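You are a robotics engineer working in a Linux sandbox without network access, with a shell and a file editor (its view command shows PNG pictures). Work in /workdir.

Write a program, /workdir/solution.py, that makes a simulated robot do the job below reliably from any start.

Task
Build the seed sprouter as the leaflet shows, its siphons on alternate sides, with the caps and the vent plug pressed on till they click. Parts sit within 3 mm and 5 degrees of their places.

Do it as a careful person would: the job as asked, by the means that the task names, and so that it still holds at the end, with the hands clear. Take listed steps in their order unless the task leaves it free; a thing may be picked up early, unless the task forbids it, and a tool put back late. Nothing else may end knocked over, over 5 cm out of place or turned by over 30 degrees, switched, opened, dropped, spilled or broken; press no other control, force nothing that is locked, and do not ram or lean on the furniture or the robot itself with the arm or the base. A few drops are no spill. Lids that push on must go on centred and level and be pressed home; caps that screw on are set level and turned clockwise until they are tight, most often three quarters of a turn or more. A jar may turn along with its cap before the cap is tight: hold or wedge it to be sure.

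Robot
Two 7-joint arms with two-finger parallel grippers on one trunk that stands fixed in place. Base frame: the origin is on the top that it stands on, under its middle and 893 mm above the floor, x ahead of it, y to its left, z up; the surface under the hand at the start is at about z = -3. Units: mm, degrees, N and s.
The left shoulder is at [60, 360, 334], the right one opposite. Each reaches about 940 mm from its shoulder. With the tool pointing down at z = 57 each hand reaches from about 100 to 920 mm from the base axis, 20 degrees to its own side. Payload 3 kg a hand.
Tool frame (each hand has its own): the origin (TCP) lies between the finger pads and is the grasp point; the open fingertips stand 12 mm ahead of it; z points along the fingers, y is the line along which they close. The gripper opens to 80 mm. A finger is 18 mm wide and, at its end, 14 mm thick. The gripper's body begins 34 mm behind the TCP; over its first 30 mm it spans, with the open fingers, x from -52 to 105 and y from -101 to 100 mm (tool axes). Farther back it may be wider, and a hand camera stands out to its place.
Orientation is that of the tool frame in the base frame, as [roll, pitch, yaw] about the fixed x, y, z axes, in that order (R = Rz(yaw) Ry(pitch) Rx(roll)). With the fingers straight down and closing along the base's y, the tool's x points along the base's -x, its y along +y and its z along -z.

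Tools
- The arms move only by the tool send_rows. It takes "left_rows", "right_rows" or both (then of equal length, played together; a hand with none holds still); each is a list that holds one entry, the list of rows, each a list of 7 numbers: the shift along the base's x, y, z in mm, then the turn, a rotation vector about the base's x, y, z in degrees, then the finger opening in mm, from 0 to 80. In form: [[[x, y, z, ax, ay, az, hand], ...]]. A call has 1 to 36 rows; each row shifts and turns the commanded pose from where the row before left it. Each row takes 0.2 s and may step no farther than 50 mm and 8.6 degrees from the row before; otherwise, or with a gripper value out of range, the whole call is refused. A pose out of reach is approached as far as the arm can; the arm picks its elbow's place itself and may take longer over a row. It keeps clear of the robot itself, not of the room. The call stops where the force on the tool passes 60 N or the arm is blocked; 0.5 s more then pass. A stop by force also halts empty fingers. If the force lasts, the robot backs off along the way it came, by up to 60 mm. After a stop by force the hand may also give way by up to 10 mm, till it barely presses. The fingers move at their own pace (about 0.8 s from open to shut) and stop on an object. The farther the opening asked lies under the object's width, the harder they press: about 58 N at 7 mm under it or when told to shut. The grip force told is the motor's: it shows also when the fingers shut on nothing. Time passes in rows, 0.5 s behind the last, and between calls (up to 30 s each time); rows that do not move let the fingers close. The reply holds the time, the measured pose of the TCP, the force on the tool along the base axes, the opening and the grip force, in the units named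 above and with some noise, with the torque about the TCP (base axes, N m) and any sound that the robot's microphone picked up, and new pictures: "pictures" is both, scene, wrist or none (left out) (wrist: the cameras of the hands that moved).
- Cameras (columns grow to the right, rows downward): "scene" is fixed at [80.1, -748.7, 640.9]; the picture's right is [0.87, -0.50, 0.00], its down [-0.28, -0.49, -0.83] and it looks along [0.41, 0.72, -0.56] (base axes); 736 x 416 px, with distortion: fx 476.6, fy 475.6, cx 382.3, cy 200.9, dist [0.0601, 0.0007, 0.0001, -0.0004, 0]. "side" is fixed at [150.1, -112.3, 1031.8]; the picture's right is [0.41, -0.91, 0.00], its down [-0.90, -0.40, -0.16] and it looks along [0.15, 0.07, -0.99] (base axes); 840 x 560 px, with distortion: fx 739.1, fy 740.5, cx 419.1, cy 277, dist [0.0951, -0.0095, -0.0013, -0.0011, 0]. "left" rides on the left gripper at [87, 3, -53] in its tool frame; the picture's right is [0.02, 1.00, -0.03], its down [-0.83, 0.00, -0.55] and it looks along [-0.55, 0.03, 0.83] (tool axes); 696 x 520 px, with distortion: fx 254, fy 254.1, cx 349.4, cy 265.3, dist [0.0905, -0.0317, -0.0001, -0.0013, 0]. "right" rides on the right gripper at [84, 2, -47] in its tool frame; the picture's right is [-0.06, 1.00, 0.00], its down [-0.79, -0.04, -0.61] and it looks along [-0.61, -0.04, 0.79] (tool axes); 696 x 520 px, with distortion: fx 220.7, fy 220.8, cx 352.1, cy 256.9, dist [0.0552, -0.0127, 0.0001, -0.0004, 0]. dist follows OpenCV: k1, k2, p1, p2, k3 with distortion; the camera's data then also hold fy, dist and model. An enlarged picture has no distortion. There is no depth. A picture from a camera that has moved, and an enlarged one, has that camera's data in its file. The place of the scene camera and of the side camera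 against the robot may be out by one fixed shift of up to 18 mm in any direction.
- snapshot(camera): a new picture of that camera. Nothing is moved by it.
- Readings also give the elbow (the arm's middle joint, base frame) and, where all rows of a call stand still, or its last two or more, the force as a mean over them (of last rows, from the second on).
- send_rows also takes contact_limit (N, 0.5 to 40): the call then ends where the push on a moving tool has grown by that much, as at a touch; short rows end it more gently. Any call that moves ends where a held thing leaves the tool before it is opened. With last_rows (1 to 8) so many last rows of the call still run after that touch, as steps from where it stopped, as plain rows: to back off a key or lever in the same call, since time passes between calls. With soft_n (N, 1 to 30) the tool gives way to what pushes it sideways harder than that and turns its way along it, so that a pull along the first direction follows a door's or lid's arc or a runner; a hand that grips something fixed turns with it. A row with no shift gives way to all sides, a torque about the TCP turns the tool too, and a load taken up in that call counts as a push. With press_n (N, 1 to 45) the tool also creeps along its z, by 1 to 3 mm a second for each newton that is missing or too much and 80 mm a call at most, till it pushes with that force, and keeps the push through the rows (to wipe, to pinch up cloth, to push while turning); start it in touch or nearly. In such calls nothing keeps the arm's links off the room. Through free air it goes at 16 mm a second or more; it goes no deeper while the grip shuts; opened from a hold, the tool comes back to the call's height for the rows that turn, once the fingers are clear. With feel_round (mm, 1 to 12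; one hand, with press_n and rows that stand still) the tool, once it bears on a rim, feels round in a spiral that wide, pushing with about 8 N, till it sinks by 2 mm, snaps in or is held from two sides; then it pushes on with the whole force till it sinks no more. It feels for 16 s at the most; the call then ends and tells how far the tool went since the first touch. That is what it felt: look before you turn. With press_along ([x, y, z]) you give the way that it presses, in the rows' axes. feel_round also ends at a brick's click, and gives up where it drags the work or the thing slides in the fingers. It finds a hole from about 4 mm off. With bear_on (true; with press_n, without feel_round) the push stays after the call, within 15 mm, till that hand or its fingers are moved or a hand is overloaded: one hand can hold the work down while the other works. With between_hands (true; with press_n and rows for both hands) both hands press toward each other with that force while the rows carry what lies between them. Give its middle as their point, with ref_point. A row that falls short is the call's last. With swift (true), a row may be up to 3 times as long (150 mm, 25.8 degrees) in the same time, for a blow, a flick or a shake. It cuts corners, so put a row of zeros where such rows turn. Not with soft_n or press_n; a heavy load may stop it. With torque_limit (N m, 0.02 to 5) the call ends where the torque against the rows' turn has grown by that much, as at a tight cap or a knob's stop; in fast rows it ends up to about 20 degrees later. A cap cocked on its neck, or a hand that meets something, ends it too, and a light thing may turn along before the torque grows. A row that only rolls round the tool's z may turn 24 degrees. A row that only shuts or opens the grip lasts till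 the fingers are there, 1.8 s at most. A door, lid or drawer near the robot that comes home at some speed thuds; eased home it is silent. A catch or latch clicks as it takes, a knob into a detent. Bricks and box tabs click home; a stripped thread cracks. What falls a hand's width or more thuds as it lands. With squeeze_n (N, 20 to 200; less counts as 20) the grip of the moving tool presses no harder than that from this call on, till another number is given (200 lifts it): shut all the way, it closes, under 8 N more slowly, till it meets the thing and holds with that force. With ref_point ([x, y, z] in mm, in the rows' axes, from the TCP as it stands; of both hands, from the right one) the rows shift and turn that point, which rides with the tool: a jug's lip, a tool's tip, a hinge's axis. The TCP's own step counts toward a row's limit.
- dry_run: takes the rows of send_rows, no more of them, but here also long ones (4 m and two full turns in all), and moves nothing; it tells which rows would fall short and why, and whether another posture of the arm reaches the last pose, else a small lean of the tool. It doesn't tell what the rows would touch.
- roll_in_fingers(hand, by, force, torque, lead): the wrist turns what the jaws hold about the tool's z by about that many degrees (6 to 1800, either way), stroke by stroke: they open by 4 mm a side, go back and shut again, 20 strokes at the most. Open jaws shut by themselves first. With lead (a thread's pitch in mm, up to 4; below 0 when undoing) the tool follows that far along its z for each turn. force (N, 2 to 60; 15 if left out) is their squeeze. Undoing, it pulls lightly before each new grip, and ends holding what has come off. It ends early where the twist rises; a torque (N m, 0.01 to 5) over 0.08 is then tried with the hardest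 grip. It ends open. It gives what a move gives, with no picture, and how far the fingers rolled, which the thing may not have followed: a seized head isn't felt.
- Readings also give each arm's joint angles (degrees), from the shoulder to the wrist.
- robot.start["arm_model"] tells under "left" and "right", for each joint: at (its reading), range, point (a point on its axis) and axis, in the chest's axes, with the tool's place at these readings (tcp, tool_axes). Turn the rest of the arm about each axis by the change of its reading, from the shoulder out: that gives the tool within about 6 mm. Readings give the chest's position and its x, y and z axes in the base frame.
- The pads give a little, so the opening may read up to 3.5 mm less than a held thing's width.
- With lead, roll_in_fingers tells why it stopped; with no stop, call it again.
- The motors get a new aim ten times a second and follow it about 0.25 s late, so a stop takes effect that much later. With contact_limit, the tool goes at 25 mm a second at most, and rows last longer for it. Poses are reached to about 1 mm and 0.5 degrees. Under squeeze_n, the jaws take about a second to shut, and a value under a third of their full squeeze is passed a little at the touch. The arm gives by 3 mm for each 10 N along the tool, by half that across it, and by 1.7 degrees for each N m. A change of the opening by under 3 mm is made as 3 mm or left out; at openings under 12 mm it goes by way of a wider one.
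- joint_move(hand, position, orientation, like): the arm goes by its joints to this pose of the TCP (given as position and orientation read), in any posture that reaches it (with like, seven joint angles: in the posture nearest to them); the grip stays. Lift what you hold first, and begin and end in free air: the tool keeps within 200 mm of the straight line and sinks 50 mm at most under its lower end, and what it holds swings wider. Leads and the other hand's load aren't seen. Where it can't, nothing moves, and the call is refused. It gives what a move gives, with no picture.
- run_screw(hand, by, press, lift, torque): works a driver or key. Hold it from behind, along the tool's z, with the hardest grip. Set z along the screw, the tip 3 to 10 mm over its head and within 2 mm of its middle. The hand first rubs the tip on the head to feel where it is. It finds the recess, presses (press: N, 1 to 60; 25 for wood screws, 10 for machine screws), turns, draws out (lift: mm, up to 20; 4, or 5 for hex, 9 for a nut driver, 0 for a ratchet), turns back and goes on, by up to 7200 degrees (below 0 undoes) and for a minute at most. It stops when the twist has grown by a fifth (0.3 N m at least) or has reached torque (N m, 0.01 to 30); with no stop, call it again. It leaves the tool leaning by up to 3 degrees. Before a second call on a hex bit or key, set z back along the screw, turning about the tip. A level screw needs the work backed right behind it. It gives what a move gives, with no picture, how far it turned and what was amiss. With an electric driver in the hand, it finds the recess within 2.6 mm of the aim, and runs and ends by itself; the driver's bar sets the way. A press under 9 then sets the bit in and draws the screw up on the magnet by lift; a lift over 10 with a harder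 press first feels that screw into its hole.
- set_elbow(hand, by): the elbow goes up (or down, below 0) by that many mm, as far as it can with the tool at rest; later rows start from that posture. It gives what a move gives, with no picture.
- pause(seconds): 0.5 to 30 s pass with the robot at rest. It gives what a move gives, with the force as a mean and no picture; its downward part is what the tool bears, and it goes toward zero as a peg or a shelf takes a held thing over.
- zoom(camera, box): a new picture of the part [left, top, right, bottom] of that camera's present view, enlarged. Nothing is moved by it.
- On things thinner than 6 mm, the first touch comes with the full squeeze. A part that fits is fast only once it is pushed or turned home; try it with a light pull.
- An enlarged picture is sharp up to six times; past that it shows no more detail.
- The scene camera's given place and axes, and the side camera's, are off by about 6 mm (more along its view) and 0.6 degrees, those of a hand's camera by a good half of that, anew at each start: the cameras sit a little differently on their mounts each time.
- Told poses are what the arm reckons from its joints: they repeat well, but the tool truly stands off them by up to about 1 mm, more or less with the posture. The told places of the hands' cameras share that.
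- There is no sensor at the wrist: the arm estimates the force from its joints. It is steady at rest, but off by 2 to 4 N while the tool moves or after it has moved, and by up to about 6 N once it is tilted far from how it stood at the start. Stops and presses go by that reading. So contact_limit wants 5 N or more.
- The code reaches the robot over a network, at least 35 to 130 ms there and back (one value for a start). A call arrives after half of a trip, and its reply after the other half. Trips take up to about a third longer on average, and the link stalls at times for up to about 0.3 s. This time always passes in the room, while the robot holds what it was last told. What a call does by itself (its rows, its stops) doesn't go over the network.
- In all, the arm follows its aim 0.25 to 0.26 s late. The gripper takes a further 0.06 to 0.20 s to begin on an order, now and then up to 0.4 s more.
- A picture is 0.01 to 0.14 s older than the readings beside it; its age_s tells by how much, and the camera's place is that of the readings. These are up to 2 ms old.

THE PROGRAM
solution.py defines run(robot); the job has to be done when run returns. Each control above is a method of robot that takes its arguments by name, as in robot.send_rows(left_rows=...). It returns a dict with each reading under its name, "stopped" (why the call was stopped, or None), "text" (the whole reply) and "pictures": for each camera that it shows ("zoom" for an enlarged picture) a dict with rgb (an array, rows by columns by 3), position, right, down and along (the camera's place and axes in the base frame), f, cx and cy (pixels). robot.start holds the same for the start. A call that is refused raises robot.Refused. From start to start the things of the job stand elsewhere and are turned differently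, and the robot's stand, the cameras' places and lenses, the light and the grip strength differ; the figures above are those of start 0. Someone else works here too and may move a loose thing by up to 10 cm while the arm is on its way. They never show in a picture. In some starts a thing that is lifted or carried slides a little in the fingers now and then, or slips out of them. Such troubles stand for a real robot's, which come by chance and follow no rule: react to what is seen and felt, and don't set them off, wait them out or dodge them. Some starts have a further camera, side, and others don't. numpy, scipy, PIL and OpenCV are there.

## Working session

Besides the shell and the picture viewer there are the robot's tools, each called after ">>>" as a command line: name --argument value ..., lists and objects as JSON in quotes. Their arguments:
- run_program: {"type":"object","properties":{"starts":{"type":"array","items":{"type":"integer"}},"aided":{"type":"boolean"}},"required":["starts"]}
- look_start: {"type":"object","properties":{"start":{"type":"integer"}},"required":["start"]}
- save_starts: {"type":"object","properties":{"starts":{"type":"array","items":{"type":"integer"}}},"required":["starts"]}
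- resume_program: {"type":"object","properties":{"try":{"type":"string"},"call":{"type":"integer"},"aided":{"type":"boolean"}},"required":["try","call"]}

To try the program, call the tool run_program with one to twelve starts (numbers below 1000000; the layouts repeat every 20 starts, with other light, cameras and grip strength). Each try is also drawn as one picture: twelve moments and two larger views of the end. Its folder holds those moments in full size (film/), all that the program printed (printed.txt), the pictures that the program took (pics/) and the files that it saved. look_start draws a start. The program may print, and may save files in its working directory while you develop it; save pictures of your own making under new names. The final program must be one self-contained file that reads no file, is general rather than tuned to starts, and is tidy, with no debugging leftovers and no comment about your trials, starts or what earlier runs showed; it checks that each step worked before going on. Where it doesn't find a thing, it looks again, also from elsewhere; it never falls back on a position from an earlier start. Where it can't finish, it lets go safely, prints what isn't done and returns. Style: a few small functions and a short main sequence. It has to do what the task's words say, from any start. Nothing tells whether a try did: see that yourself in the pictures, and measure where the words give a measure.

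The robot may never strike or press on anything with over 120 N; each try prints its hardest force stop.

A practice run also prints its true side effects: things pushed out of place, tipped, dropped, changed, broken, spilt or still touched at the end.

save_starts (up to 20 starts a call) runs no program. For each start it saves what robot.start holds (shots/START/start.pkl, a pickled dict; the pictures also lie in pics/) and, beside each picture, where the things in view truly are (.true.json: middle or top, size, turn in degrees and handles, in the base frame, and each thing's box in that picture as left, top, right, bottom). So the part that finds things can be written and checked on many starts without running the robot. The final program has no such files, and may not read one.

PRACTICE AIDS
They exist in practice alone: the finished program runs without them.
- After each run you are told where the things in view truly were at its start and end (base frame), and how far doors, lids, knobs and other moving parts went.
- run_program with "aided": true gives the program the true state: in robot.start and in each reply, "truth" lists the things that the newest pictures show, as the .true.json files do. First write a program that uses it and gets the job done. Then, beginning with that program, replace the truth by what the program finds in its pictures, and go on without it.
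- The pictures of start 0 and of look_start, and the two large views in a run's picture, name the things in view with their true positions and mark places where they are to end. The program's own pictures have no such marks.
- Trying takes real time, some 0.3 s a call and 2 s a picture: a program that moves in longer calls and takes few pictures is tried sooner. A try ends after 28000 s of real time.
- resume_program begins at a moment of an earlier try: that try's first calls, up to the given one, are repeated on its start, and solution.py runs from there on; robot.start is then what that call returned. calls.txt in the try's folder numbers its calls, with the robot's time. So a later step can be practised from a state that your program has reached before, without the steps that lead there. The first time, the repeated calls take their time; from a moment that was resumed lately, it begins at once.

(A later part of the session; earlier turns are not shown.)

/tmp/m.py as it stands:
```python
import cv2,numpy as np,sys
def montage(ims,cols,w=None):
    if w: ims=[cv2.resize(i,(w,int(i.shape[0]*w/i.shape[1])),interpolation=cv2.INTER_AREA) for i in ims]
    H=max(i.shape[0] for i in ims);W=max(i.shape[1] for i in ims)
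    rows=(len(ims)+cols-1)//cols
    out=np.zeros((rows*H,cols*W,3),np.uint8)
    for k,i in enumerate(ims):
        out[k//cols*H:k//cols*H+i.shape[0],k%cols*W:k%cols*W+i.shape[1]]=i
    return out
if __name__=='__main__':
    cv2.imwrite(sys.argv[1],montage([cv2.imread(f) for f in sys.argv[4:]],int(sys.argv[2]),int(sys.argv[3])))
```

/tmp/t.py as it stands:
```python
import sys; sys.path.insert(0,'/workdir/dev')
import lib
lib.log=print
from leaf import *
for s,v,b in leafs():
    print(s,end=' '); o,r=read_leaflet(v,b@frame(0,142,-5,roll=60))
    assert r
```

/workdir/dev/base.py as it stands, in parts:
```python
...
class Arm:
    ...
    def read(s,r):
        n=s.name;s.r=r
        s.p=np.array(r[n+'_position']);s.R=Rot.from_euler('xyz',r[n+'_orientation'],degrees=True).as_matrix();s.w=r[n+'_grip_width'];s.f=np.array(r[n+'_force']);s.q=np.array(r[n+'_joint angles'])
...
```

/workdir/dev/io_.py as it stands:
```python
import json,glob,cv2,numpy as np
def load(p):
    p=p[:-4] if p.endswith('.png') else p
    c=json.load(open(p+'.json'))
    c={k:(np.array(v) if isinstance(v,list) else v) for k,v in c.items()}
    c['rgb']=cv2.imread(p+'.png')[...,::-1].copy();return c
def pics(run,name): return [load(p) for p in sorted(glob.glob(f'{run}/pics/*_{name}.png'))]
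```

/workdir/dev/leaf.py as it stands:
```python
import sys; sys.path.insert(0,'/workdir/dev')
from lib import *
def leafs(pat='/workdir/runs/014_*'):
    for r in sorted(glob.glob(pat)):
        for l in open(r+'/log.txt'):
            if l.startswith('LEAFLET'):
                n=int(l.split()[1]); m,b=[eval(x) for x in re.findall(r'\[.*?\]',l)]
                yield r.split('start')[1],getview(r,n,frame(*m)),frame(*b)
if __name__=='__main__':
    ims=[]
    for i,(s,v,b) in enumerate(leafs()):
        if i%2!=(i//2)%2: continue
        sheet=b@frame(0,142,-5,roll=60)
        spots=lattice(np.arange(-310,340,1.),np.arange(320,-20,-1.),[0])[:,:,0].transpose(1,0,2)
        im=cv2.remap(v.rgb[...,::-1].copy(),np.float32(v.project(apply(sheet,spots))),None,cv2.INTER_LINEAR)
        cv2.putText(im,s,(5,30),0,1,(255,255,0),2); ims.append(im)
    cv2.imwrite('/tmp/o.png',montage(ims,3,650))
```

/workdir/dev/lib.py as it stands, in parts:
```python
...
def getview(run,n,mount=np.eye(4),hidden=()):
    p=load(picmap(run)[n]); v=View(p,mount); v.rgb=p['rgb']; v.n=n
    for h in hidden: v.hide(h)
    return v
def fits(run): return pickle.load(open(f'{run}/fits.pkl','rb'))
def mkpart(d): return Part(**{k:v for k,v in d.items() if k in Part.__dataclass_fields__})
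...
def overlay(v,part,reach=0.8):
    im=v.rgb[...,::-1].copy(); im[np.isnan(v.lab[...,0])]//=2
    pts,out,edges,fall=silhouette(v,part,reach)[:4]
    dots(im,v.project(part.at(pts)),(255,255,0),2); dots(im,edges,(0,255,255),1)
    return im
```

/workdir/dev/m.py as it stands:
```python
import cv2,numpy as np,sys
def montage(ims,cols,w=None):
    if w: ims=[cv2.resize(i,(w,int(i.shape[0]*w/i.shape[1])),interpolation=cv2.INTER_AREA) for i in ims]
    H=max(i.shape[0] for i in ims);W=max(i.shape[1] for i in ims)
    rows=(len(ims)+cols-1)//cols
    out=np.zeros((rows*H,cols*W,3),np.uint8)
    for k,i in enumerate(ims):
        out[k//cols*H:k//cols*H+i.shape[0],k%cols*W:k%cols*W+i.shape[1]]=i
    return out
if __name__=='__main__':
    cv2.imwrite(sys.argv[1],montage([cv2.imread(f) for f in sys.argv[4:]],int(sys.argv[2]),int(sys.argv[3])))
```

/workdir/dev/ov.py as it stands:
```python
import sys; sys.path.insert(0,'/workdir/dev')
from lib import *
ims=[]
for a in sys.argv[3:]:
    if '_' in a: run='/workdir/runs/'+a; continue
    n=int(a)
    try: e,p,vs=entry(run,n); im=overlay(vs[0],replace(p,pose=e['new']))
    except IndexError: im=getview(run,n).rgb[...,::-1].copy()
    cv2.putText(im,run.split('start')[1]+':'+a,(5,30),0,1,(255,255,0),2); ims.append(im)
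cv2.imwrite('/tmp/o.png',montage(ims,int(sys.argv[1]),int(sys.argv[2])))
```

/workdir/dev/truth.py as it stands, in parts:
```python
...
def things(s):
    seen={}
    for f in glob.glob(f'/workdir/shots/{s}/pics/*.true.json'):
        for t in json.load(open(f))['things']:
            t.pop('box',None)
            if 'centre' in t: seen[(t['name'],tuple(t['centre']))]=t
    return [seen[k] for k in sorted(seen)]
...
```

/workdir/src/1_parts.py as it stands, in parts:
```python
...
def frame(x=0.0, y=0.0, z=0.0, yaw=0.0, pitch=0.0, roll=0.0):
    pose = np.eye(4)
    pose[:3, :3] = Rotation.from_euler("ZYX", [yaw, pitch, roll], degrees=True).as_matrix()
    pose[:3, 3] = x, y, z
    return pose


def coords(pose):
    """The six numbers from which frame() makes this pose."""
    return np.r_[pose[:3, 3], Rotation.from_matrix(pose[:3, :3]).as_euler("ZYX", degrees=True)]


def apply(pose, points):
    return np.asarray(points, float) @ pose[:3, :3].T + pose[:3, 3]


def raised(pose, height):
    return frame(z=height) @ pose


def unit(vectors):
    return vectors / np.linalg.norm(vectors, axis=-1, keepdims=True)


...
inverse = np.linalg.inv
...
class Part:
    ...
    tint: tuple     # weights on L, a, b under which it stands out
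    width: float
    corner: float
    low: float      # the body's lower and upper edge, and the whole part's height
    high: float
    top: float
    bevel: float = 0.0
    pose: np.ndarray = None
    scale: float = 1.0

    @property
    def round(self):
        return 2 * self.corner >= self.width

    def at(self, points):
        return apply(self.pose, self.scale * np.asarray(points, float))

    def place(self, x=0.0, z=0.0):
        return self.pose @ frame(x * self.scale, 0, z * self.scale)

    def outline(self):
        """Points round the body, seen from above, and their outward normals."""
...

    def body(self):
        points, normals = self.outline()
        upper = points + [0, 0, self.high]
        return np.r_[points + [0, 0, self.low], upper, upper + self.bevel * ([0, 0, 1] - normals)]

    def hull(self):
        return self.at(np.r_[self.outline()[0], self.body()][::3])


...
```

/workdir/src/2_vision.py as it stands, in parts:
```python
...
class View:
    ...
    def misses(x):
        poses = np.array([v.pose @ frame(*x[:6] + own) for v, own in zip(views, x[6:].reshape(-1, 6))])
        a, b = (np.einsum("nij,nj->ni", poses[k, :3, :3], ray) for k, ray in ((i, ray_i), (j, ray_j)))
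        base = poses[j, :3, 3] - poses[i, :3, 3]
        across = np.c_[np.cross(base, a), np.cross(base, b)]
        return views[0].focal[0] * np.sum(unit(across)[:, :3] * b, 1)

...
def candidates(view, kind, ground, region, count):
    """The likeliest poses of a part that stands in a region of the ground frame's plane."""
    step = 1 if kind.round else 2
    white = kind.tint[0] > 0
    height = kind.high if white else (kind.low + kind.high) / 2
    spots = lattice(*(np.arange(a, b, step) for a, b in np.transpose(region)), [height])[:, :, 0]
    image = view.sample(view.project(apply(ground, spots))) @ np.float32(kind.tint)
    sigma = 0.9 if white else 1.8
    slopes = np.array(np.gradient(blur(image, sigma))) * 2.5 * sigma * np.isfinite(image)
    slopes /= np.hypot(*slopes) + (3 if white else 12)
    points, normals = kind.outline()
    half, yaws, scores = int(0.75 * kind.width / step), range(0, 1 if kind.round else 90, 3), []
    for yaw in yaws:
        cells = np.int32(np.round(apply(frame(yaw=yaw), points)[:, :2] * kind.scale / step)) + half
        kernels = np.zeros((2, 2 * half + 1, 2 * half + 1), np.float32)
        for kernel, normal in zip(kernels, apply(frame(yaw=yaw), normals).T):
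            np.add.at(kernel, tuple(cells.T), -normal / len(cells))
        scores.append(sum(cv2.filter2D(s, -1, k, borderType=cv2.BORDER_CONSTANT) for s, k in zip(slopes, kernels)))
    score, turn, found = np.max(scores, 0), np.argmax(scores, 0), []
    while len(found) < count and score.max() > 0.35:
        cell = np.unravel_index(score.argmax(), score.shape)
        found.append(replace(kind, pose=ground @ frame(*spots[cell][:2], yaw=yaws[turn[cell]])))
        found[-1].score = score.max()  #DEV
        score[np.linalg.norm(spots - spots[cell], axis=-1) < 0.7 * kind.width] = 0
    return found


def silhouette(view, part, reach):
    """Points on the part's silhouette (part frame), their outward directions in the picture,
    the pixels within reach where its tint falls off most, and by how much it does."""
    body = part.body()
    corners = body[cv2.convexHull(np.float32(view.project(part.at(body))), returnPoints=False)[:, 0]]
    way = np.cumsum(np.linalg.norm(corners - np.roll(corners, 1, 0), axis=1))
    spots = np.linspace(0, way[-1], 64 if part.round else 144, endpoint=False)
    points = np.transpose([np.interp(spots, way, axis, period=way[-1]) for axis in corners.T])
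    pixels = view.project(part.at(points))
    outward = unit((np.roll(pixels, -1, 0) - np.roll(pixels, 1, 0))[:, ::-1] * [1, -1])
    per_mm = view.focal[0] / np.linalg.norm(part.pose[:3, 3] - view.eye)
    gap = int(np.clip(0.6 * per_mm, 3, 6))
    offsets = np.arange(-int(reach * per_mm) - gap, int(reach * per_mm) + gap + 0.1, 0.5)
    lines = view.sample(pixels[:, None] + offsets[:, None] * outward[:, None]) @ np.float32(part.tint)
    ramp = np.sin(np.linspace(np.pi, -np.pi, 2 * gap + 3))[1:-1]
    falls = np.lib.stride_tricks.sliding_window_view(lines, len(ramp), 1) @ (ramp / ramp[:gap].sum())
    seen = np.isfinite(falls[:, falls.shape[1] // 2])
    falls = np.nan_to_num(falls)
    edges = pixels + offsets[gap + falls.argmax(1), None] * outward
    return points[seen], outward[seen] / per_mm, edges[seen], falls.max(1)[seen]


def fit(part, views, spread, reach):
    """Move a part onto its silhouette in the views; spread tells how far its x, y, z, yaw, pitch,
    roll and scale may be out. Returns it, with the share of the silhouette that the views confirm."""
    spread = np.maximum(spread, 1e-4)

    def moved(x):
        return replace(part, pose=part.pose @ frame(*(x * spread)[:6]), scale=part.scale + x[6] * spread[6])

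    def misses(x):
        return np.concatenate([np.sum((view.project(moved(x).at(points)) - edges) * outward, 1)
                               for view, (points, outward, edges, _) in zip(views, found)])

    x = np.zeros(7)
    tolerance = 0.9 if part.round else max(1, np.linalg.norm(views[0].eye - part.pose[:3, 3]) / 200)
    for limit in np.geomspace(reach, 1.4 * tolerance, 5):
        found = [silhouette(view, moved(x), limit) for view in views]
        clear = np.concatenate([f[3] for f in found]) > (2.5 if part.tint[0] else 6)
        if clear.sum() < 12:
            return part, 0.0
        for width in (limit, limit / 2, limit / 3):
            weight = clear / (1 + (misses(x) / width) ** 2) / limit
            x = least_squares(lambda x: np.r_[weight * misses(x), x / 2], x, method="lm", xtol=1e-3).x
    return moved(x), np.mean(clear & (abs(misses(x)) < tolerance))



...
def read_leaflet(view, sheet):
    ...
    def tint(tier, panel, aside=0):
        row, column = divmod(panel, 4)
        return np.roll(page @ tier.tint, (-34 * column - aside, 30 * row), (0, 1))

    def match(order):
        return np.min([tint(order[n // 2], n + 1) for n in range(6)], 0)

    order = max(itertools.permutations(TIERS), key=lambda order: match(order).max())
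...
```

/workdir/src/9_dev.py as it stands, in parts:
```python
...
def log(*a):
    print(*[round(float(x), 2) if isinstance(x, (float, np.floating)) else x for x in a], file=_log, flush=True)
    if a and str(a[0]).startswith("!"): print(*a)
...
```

```bash
cd /workdir && cat > dev/stats.py <<'E'
import sys,glob,re,numpy as np,collections
np.set_printoptions(precision=2,suppress=True,linewidth=200)
D=collections.defaultdict(list)
for pat in sys.argv[1:]:
  for f in glob.glob(f'/workdir/runs/{pat}*/log.txt'):
    last=''
    for l in open(f):
        w=l.split()
        if not w: continue
        if w[0] in('RESULT','GAP','SLID','PRESSED','DRAG','DRIFT'):
            k=next((k for k in('tier','cap','lid','plug') if k in l),last); last=k
            D[w[0],k].append([float(x) for x in re.findall(r'-?\d+\.?\d*',l)])
for k in sorted(D):
    a=np.array(D[k]); print(k,len(a)); print('   min',a.min(0),'\n   med',np.median(a,0),'\n   max',a.max(0))
E
python3 dev/stats.py 014
```

```text
('DRAG', 'cap') 15
   min [-0.3 -0.6 -1.8 -3.  -2.1  1.5] 
   med [ 0.1 -0.2 -1.6 -0.8  0.3 38.4] 
   max [ 0.4  0.3  0.   0.9  3.4 43.3]
('DRAG', 'plug') 4
   min [-0.2 -0.4 -1.9 -1.4 -0.4 25.6] 
   med [ 0.15  0.2  -1.6  -0.35  1.1  32.35] 
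   max [ 0.4  0.3 -1.4  3.   3.  33.6]
('DRIFT', '') 11
   min [-0.28 -0.23] 
   med [-0.03 -0.03] 
   max [0.39 0.29]
('DRIFT', 'cap') 33
   min [-1.56 -1.76] 
   med [-0.04  0.26] 
   max [1.51 2.56]
('DRIFT', 'lid') 12
   min [-0.8  -0.88] 
   med [0.22 0.08] 
   max [1.26 1.67]
('DRIFT', 'tier') 32
   min [-1.09 -1.57] 
   med [ 0.18 -0.1 ] 
   max [1.71 1.53]
('GAP', 'cap') 32
   min [-0.76 -0.82 -1.08 -0.64 -0.49 -0.4   0.   -2.1  -2.5  -1.  ] 
   med [ 0.33  0.11  0.86 -0.06  0.    0.05  1.   -0.1  -0.6   0.95] 
   max [1.05 1.64 3.12 0.37 0.51 0.41 3.   1.9  4.   3.5 ]
('GAP', 'lid') 10
   min [-0.2  -0.88 -0.28 -0.21 -0.35 -0.28  0.   -1.   -2.2  -0.2 ] 
   med [ 0.43 -0.09  0.32  0.01 -0.14  0.13  1.   -0.25 -0.65  0.55] 
   max [1.28 1.48 0.85 0.38 0.4  0.59 2.   1.9  1.2  2.  ]
('GAP', 'plug') 9
   min [-0.77 -1.26 -0.04 -0.36 -0.21 -0.28  0.   -1.   -2.3  -1.  ] 
   med [ 0.53 -0.28  0.87 -0.03  0.01  0.11  2.    0.3  -1.1   1.3 ] 
   max [1.59 0.38 2.46 0.1  0.4  0.21 3.   1.1  0.7  2.9 ]
('GAP', 'tier') 32
   min [-0.78 -1.15 -1.69 -0.45 -0.25 -0.35  0.   -1.9  -2.1  -0.9 ] 
   med [ 0.33 -0.07 -0.18 -0.08  0.   -0.01  0.    0.2  -0.2   1.1 ] 
   max [1.39 1.03 3.82 0.51 0.27 0.29 1.   2.   2.6  3.2 ]
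('PRESSED', 'cap') 15
   min [-0.69 -1.44 -0.33 -0.47 -0.6  -0.9   1.   -3.   -2.1   1.5 ] 
   med [ 0.13 -0.47  0.44 -0.02 -0.4   0.7   1.   -0.8   0.3  38.4 ] 
   max [ 0.77  0.32  0.97  0.29  0.1   0.9   1.    0.9   3.4  43.3 ]
('PRESSED', 'plug') 4
   min [ 0.4  -0.47  0.21 -0.03 -0.6  -0.7   1.   -1.4  -0.4  25.6 ] 
   med [ 0.71  0.27  1.08  0.02 -0.3  -0.5   1.   -0.35  1.1  32.35] 
   max [ 1.41  1.04  1.81  0.06 -0.1   0.4   1.    3.    3.   33.6 ]
('RESULT', 'cap') 32
   min [-2.1  -2.11 -0.27 -0.02 -0.24 -0.15  0.95  1.  ] 
   med [-0.42  0.1   0.23  0.   -0.05 -0.01  1.    1.  ] 
   max [1.48 1.32 1.47 0.   0.18 0.24 1.   1.  ]
('RESULT', 'lid') 10
   min [-1.82 -1.5  -0.22 -0.5  -0.25 -0.08  1.    0.  ] 
   med [-0.21 -0.33  0.02 -0.27 -0.01 -0.04  1.    0.  ] 
   max [1.28 1.24 0.25 0.47 0.25 0.17 1.   0.  ]
('RESULT', 'plug') 9
   min [-2.3  -2.31  0.41 -0.   -0.36 -0.13  0.91  1.  ] 
   med [-0.51 -0.39  0.66  0.   -0.08  0.07  1.    1.  ] 
   max [ 0.22  0.81  1.18 -0.    0.07  0.36  1.    1.  ]
('RESULT', 'tier') 32
   min [-1.8  -1.7  -0.39 -0.61 -0.18 -0.25  1.    0.  ] 
   med [ 0.2  -0.26 -0.07 -0.02 -0.01  0.01  1.    0.  ] 
   max [1.79 1.42 0.34 0.54 0.15 0.18 1.   0.  ]
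('SLID', 'cap') 32
   min [ 0.   -0.13 -0.12 -0.41 -0.   -0.    0.   15.1 ] 
   med [ 1.    0.   -0.01  0.02  0.    0.    0.   15.7 ] 
   max [ 1.    0.1   0.16  0.87 -0.   -0.    0.   16.1 ]
('SLID', 'lid') 10
   min [ 0.8  -0.55 -1.63 -0.24 -0.09 -0.22 -0.06 25.2 ] 
   med [ 0.89 -0.08 -0.07  0.01  0.01 -0.07  0.08 26.6 ] 
   max [ 1.    0.22  0.3   0.42  0.21  0.35  1.12 27.2 ]
('SLID', 'plug') 9
   min [ 0.76 -0.47 -0.06 -0.41 -0.    0.   -0.   21.8 ] 
   med [ 0.88 -0.02  0.02  0.15  0.    0.    0.   22.3 ] 
   max [ 1.    0.26  0.14  0.82 -0.    0.   -0.   22.4 ]
('SLID', 'tier') 32
   min [ 0.78 -0.79 -0.58 -1.56 -0.66 -0.39 -0.86  2.9 ] 
   med [ 1.    0.04 -0.02 -0.02  0.01 -0.03 -0.06  3.  ] 
   max [1.   1.11 0.58 0.72 0.42 2.4  0.68 3.  ]
```

```bash
cd /workdir && grep -h -E '^SLID cap' runs/014*/log.txt | awk '{print $3}' | sort -n | tr '\n' ' '; echo; grep -B1 -E '^SLID cap 0\.[0-5]' runs/014*/log.txt | cut -c1-170;  grep -B5 -A3 -E '^GAP .*tier.* 3\.82' runs/014*/log.txt | cut -c1-230; grep -h -E 'held thing left' -B0 runs/01[234]*/log.txt | wc -l;  grep -h -E '^!' runs/01[234]*/log.txt | cut -c1-70 | sort | uniq -c
```

```text
0.0 0.0 0.0 0.0 0.5 0.52 0.61 0.65 0.71 0.75 0.75 0.83 0.83 0.95 0.96 1.0 1.0 1.0 1.0 1.0 1.0 1.0 1.0 1.0 1.0 1.0 1.0 1.0 1.0 1.0 1.0 1.0 
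runs/014_start0/log.txt-fit set_down cap [171] score  q 0.5 [ 347.31  -20.34  133.94 -140.45   -0.02    0.28] d [ 0.01 -0.01  0.06  0.    0.    0.  ] 109.6
runs/014_start0/log.txt:SLID cap 0.5 [-0.   -0.01  0.06  0.    0.    0.  ] 15.9
--
runs/014_start15/log.txt-fit set_down cap [160] score  q 0.52 [364.99  -5.82 133.37 -81.41   0.07  -0.19] d [-0.02 -0.01  0.34 -0.   -0.   -0.  ] 109.71
runs/014_start15/log.txt:SLID cap 0.52 [-0.02 -0.01  0.34 -0.   -0.    0.  ] 15.5
--
runs/014_start17/log.txt-fit set_down cap [162] score  q 0.0 [ 356.99  -83.35  129.8  -169.28   -0.22    0.15] d [ 0. -0.  0. -0.  0. -0.] 109.52
runs/014_start17/log.txt:SLID cap 0.0 [-0. -0.  0.  0.  0.  0.] 15.8
--
runs/014_start18/log.txt-fit set_down cap [163] score  q 0.0 [332.76 -30.84 132.64  17.65   0.04  -0.29] d [ 0. -0.  0. -0.  0. -0.] 107.58
runs/014_start18/log.txt:SLID cap 0.0 [-0.  0.  0. -0.  0. -0.] 15.9
--
runs/014_start19/log.txt-fit set_down cap [178] score  q 0.0 [ 332.22  -66.93  126.13 -126.91   -0.16    0.27] d [ 0. -0.  0.  0.  0. -0.] 107.34
runs/014_start19/log.txt:SLID cap 0.0 [-0.  0.  0.  0.  0.  0.] 15.2
--
runs/014_start21/log.txt-fit set_down cap [212] score  q 0.0 [ 366.18   53.78  125.75 -117.91   -0.24    0.2 ] d [ 0.  0.  0.  0.  0. -0.] 108.96
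runs/014_start21/log.txt:SLID cap 0.0 [-0. -0.  0.  0.  0. -0.] 15.6
runs/014_start15/log.txt-   84 153.6 send_ l  [377.0, 23.8, 122.0] F [0.3, -1.0, -1.0] w 3.0 q [  25    8   20  145   -7   25 -118] 
runs/014_start15/log.txt-fit set_down green tier [85] score  q 1.0 [368.4  -32.    93.16 -80.68  -0.75   0.16] d [ 0.54 -0.52 -0.22  0.26 -0.4  -0.11] 109.71
runs/014_start15/log.txt-SLID green tier 1.0 [ 0.7   0.27 -0.62  0.26 -0.11  0.4 ] 3.0
runs/014_start15/log.txt-   86 155.2 send_ l  [377.3, 24.0, 107.6] F [0.6, 0.2, 1.0] w 3.0 q [  26   11   19  144  -10   24 -116] 
runs/014_start15/log.txt-   87 157.4 send_ l {'contact_limit': 12} [377.5, 24.5, 81.2] F [-0.2, -0.7, 0.3] w 3.0 q [  27   15   17  144  -14   21 -113] {'stopped': 'row 7 (left hand): the force on the tool changed by as much as wa
runs/014_start15/log.txt:GAP green tier [ 0.35  0.34  3.82 -0.24  0.07  0.05] 0 [-0.2 -0.7  0.3]
runs/014_start15/log.txt-   88 158.8 send_ l  [377.4, 24.5, 81.1] F [-0.2, -0.7, 0.3] w 14.1 q [  27   15   17  144  -14   21 -113] 
runs/014_start15/log.txt-   89 160.4 send_ l  [377.3, 24.7, 140.8] F [-0.4, -1.9, -0.8] w 14.1 q [  24    5   22  145   -5   29 -120] 
runs/014_start15/log.txt-   90 166.8 send_ l  [407.6, -50.4, 172.0] F [-1.6, 1.4, 0.2] w 14.1 q [ 33  30  14 100   5  83  19] 
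26
      1 ! FELT cap [ 0.12  0.27  1.44 -0.17 -0.41 -0.  ] 1 [ 0.9 -0.2  0.3]
      1 ! cap : the cap is no longer where it was
      1 ! cap : the right arm fell short
      7 ! green tier : the green tier is no longer where it was
      2 ! green tier : the green tier was not found
      1 ! lid : the right arm stopped in row 10 (right hand): the held thing l
      1 ! lid : the right arm stopped in row 12 (right hand): the held thing l
      1 ! lid : the right arm stopped in row 4 (right hand): the held thing le
      1 ! lid : the right arm stopped in row 9 (right hand): the held thing le
      1 ! no arm can bring the orange tier to its place
      1 ! orange tier : the left arm stopped in row 5 (left hand): the held th
      1 ! plug : the left arm stopped in row 4 (left hand): the held thing lef
      1 ! plug : the plug was not found
      1 ! plug : the right arm stopped in row 10 (right hand): the held thing 
      1 ! plug : the right arm stopped in row 16 (right hand): the held thing 
      5 ! purple tier : the purple tier is no longer where it was
      1 ! purple tier : the right arm stopped in row 14 (right hand): the held
      1 ! the fingers met something on their way to the cap
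      1 ! the fingers met something on their way to the lid
      1 ! the fingers met something on their way to the orange tier
      2 ! the fingers met something on their way to the purple tier
      3 ! the green tier could not be fitted
      1 ! the green tier was not found
      1 ! the orange tier could not be fitted
      1 ! the plug could not be fitted
      2 ! the purple tier could not be fitted
      4 ! the purple tier is no longer where it was
```

```bash
cd /workdir && python3 - <<'E'
import sys,os; sys.path.insert(0,'dev')
from truth import *
names=set()
for s in sorted(map(int,os.listdir('shots')),key=lambda s:(s%20,s)):
    T=things(s); names|={t['name'] for t in T}
    d=[t for t in T if t['name']=='drip dish']
    if not d or s>=20: continue
    c=np.array(d[0]['centre'][:2]);a=np.radians(d[0]['yaw']);R=np.array([[np.cos(a),np.sin(a)],[-np.sin(a),np.cos(a)]])
    print(s,' '.join(f"{t['name'].split()[-1][:2]}({p[0]:.0f},{p[1]:.0f})" for t in T if t['name'].split()[-1] in('cap','plug','tier','lid') for p in [R@(t['centre'][:2]-c)]))
print(names)
E
python3 dev/ov.py 2 800 014_start23 51 61 014_start31 51 62
```

```text
1 ca(167,-111) ca(-144,-94) ca(-189,-90) li(297,29) ti(159,30) ti(-145,26) ti(-306,20) pl(301,-106)
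2 ca(173,-125) ca(-159,-107) ca(-217,-102) li(138,18) ti(276,23) ti(-143,27) ti(-285,40) pl(303,-107)
3 ca(-208,-107) ca(-137,-101) ca(170,-105) li(-300,23) ti(-160,24) ti(160,24) ti(312,20) pl(274,-112)
4 ca(164,-88) ca(-183,-100) ca(-126,-90) li(315,19) ti(161,30) ti(-157,24) ti(-300,28) pl(303,-103)
5 ca(-214,-94) ca(175,-109) ca(-134,-91) li(-315,17) ti(-165,11) ti(301,-5) ti(133,25) pl(301,-106)
6 ca(177,-102) ca(-127,-102) ca(-209,-106) li(298,22) ti(150,27) ti(-145,21) ti(-305,25) pl(286,-124)
9 ca(154,-121) ca(-130,-94) ca(-197,-96) li(313,-8) ti(160,26) ti(-155,31) ti(-305,27) pl(280,-121)
10 ca(-207,-110) ca(-123,-92) ca(166,-99) li(147,25) ti(-132,16) ti(-298,22) ti(316,16) pl(303,-102)
11 ca(-220,-100) ca(-146,-106) ca(153,-132) li(305,-0) ti(-312,23) ti(-161,20) ti(140,24) pl(298,-104)
12 ca(170,-100) ca(-142,-99) ca(-192,-91) li(316,-3) ti(146,17) ti(-142,28) ti(-293,13) pl(275,-94)
13 ca(-210,-106) ca(-134,-96) ca(163,-111) li(157,15) ti(-299,29) ti(-155,30) ti(300,36) pl(311,-123)
14 ca(154,-86) ca(-128,-101) ca(-186,-104) li(299,26) ti(135,27) ti(-132,19) ti(-298,31) pl(279,-88)
15 ca(-149,-101) ca(-192,-90) ca(150,-80) li(153,28) ti(-311,6) ti(-160,15) ti(323,-1) pl(304,-105)
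16 ca(-210,-105) ca(-141,-94) ca(149,-84) li(288,19) ti(-277,22) ti(-149,23) ti(139,28) pl(281,-123)
17 ca(-180,-99) ca(-137,-95) ca(138,-91) li(313,21) ti(-308,9) ti(168,11) ti(-160,14) pl(304,-104)
18 ca(-178,-100) ca(-145,-104) ca(158,-95) li(306,5) ti(-298,18) ti(-143,20) ti(172,19) pl(281,-124)
19 ca(-205,-102) ca(-132,-90) ca(178,-105) li(308,-10) ti(-307,23) ti(-150,26) ti(165,22) pl(298,-102)
{'siphon cap', 'misting bottle', 'sprouter lid', 'sprouting tier', 'vent plug', 'sprouter leaflet', 'drip dish', 'misting bottle trigger', 'sprouter kit board'}
```

View /tmp/o.png

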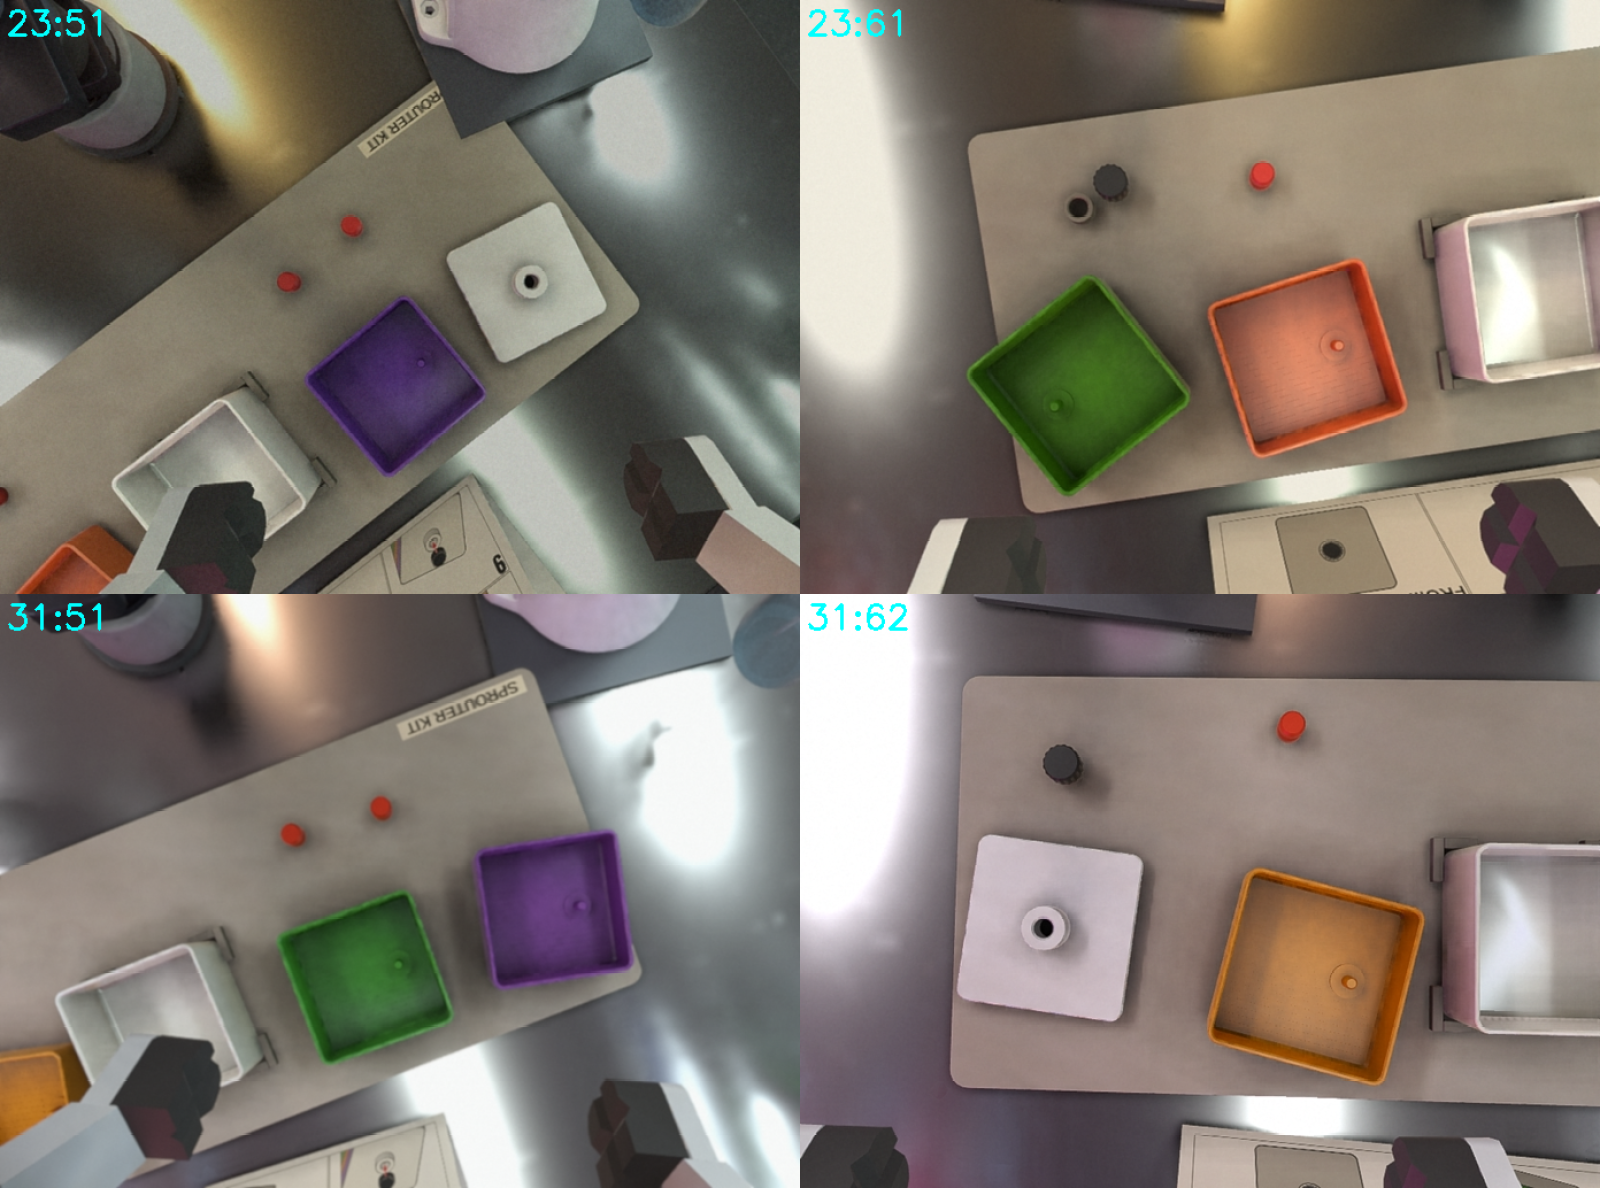

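```bash
cd /workdir && mkdir -p bak && cp -r src bak/src014 && python3 - <<'E'
def sub(f,*pairs):
    s=open(f).read()
    for a,b in pairs:
        assert s.count(a)==1,(f,a)
        s=s.replace(a,b)
    open(f,'w').write(s)
open('/workdir/dev/ed.py','w').write('''def sub(f,*pairs):
    f='/workdir/src/'+f
    s=open(f).read()
    for a,b in pairs:
        assert s.count(a)==1,(f,s.count(a),a)
        s=s.replace(a,b)
    open(f,'w').write(s)
''')
sub('src/1_parts.py',
('''def raised(pose, height):
    return frame(z=height) @ pose''','''def raised(pose, height, up=(0, 0, 1)):
    return frame(*np.multiply(height, up)) @ pose'''),
('''    scale: float = 1.0
''','''    scale: float = 1.0
    stance: int = 0     # a cap or plug may be pitched within its frame: 90 on its side, 180 on its head
    support: float = 0.0    # how well the pictures bear out the pose, from 0 to 1
'''),
('''    def place(self, x=0.0, z=0.0):
        return self.pose @ frame(x * self.scale, 0, z * self.scale)

''',''),
('''    def body(self):
        points, normals = self.outline()
        upper = points + [0, 0, self.high]
        return np.r_[points + [0, 0, self.low], upper, upper + self.bevel * ([0, 0, 1] - normals)]

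    def hull(self):
        return self.at(np.r_[self.outline()[0], self.body()][::3])
''','''    def rings(self):
        """The outline at the foot, at the body's lower and upper edge and on its bevel."""
        points, normals = self.outline()
        upper = points + [0, 0, self.high]
        return np.array([points, points + [0, 0, self.low], upper, upper + self.bevel * ([0, 0, 1] - normals)])

    def resting(self, stance):
        """The pose within its frame in which it touches the ground, pitched by so much."""
        pose = frame(pitch=stance) @ frame(z=-(self.low + self.top) / 2)
        return raised(pose, -apply(pose, self.rings())[..., 2].min())

    def body(self):
        return apply(self.resting(self.stance), self.rings()[1:]).reshape(-1, 3)

    def hull(self):
        return self.at(apply(self.resting(self.stance), self.rings()).reshape(-1, 3)[::3])

    def overlaps(self, other):
        return np.linalg.norm((self.pose - other.pose)[:2, 3]) < (self.width + other.width) / 2.2
'''))
sub('src/2_vision.py',
('''        found.append(replace(kind, pose=ground @ frame(*spots[cell][:2], yaw=yaws[turn[cell]])))
        found[-1].score = score.max()  #DEV
''','''        found.append(replace(kind, pose=ground @ frame(*spots[cell][:2], yaw=yaws[turn[cell]]), support=score[cell]))
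'''),
('''    way = np.cumsum(np.linalg.norm(corners - np.roll(corners, 1, 0), axis=1))
''','''    sights = unit(corners - apply(inverse(part.pose), view.eye))
    way = np.cumsum(np.linalg.norm(np.cross(corners - np.roll(corners, 1, 0), sights), axis=1))
'''),
('''roll and scale may be out. Returns it, with the share of the silhouette that the views confirm."""''','''roll and scale may be out."""'''),
('return part, 0.0','return replace(part, support=0.0)'),
('return moved(x), np.mean(clear & (abs(misses(x)) < tolerance))','return replace(moved(x), support=np.mean(clear * 0.5 ** (misses(x) / tolerance) ** 2))'),
('''        return np.roll(page @ tier.tint, (-34 * column - aside, 30 * row), (0, 1))
''','''        likeness = page @ tier.tint - abs(page @ np.cross(tier.tint, [0.5, 0, 0]))
        return np.roll(np.maximum(likeness, 0), (-34 * column - aside, 30 * row), (0, 1))
'''),
('''        return np.min([tint(order[n // 2], n + 1) for n in range(6)], 0)
''','''        return np.prod([tint(order[n // 2], n + 1) for n in range(6)], 0) ** (1 / 6)
'''))
E
python3 /tmp/t.py | awk '{print $1,$9,$10,$11}' | tr '\n' ';'
cat > dev/refit.py <<'E'
import sys,collections,time; sys.path.insert(0,'/workdir/dev')
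from lib import *
D=collections.defaultdict(list);t=time.time();N=0
for r in sorted(glob.glob(f'/workdir/runs/{sys.argv[1]}*')):
    for e in fits(r):
        if e['who']=='cand': continue
        p=mkpart(e['part']); sp=list(e['spread'])
        if e['who']=='take' and not p.round and sp[2]==0: sp[2]=2
        q=fit(p,[getview(r,*v) for v in e['views']],sp,e['reach']);N+=1
        D[e['who'],e['reach'],p.name.split()[-1]].append((q.support,e['q']))
print(N,time.time()-t)
for k in sorted(D):
    a=np.array(sorted(D[k])); good=a[a[:,1]>0.68,0]; print(k,len(a),'bad max',a[a[:,1]<=0.68,0][-5:],'good min',good[:4],'med',np.median(good).round(2))
E
python3 dev/refit.py 014
```

```text
0 [ 1.8 13.26];0 [ 1.41 14.12];14 [ 2.63 16.41];14 [ 5.62 18.25];15 [ 2.22 13.59];15 [ 1.43 13.36];16 [ 3.61 18.44];16 [ 5.76 15.99];17 [ 6.78 18.56];17 [ 4.6 18.42];18 [ 0.75 14.27];18 [ 0.96 14.32];19 [ 3.53 15.87];19 [ 5.2 13.71];21 [ 0.42 13.82];21 [ 1.11 13.64];23 [ 5.22 16.17];23 [ 5.75 18.8;27 [ 5.94 16.4;27 [ 8.32 18.11];31 [ 2.15 16.91];31 [ 2.17 18.28];32 [ 7.2 19.88];32 [ 8.72 19.4;707 39.78020524978638
('find_dish', 5, 'dish') 12 bad max [] good min [0.97 0.98 0.99 0.99] med 0.99
('inspect', 5, 'cap') 32 bad max [] good min [0.95 0.97 1.   1.  ] med 1.0
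('inspect', 5, 'dish') 39 bad max [] good min [0.99 0.99 0.99 0.99] med 1.0
('inspect', 5, 'lid') 22 bad max [] good min [0.97 0.98 0.98 0.98] med 0.99
('inspect', 5, 'plug') 9 bad max [] good min [0.9  0.95 0.96 0.96] med 0.97
('inspect', 5, 'tier') 102 bad max [] good min [0.99 0.99 0.99 0.99] med 1.0
('set_down', 6, 'cap') 32 bad max [0.47 0.52 0.59 0.61 0.7 ] good min [0.76 0.79 0.83 0.85] med 0.99
('set_down', 6, 'lid') 10 bad max [] good min [0.76 0.77 0.83 0.85] med 0.9
('set_down', 6, 'plug') 9 bad max [] good min [0.67 0.77 0.78 0.83] med 0.87
('set_down', 6, 'tier') 32 bad max [] good min [0.8  0.86 0.87 0.89] med 0.99
('survey', 5, 'cap') 68 bad max [0.35 0.35 0.35 0.37 0.39] good min [0.72 0.74 0.78 0.79] med 0.88
('survey', 5, 'lid') 39 bad max [0.53 0.53 0.53 0.55 0.65] good min [0.97 0.98 0.98 0.98] med 0.99
('survey', 5, 'plug') 65 bad max [0.47 0.49 0.55 0.59 0.6 ] good min [0.84 0.85 0.88 0.89] med 0.93
('survey', 5, 'tier') 52 bad max [] good min [0.77 0.78 0.78 0.79] med 0.96
('take', 3, 'cap') 32 bad max [] good min [0.85 0.92 0.95 0.96] med 1.0
('take', 3, 'lid') 11 bad max [] good min [0.9  0.92 0.96 0.97] med 0.97
('take', 3, 'plug') 12 bad max [0.61 0.72] good min [0.76 0.78 0.78 0.84] med 0.88
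('take', 3, 'tier') 33 bad max [0.   0.49] good min [0.92 0.93 0.95 0.95] med 0.99
('take', 4, 'cap') 32 bad max [] good min [0.82 0.82 0.89 0.9 ] med 0.99
('take', 4, 'lid') 11 bad max [] good min [0.95 0.96 0.97 0.98] med 0.99
('take', 4, 'plug') 12 bad max [] good min [0.86 0.86 0.88 0.88] med 0.91
('take', 4, 'tier') 41 bad max [0.96 0.99 0.99 0.99 0.99] good min [0.87 0.89 0.92 0.94] med 0.99
```

```bash
cd /workdir && grep -E -B6 -A5 '^fit take .* tier .* q 0\.(0|4)' runs/014*/log.txt | cut -c6-215 | grep -v survey | tail -30
```

```text
(no output)
```

```bash
cd /workdir && cat > /tmp/t2.py <<'E'
import sys; sys.path.insert(0,'/workdir/dev')
from lib import *
ims=[]
for r in sorted(glob.glob('/workdir/runs/014*')):
    for e in fits(r):
        if e['who']=='take' and e['reach']==3 and e['q']<=0.68:
            p=mkpart(e['part']);v=getview(r,*e['views'][0]);q=fit(p,[v],e['spread'],3)
            print(r,v.n,p.name,e['q'],q.support,coords(inverse(p.pose)@q.pose)); ims.append(overlay(v,q))
cv2.imwrite('/tmp/o.png',montage(ims,2,600))
E
python3 /tmp/t2.py
```

```text
/workdir/runs/014_start16 84 green tier 0.18518518518518517 0.0 [ 0. -0.  0.  0.  0. -0.]
/workdir/runs/014_start16 140 orange tier 0.5192307692307693 0.4895414977164928 [-0.45  0.41 -0.06 -0.11 -0.    0.05]
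/workdir/runs/014_start16 297 plug 0.6285714285714286 0.7184537001056363 [-0.27 -0.27 -0.03 -0.   -0.01  0.01]
/workdir/runs/014_start32 313 plug 0.6129032258064516 0.6146261622573692 [ 0.32 -0.03  0.07  0.   -0.   -0.01]
```

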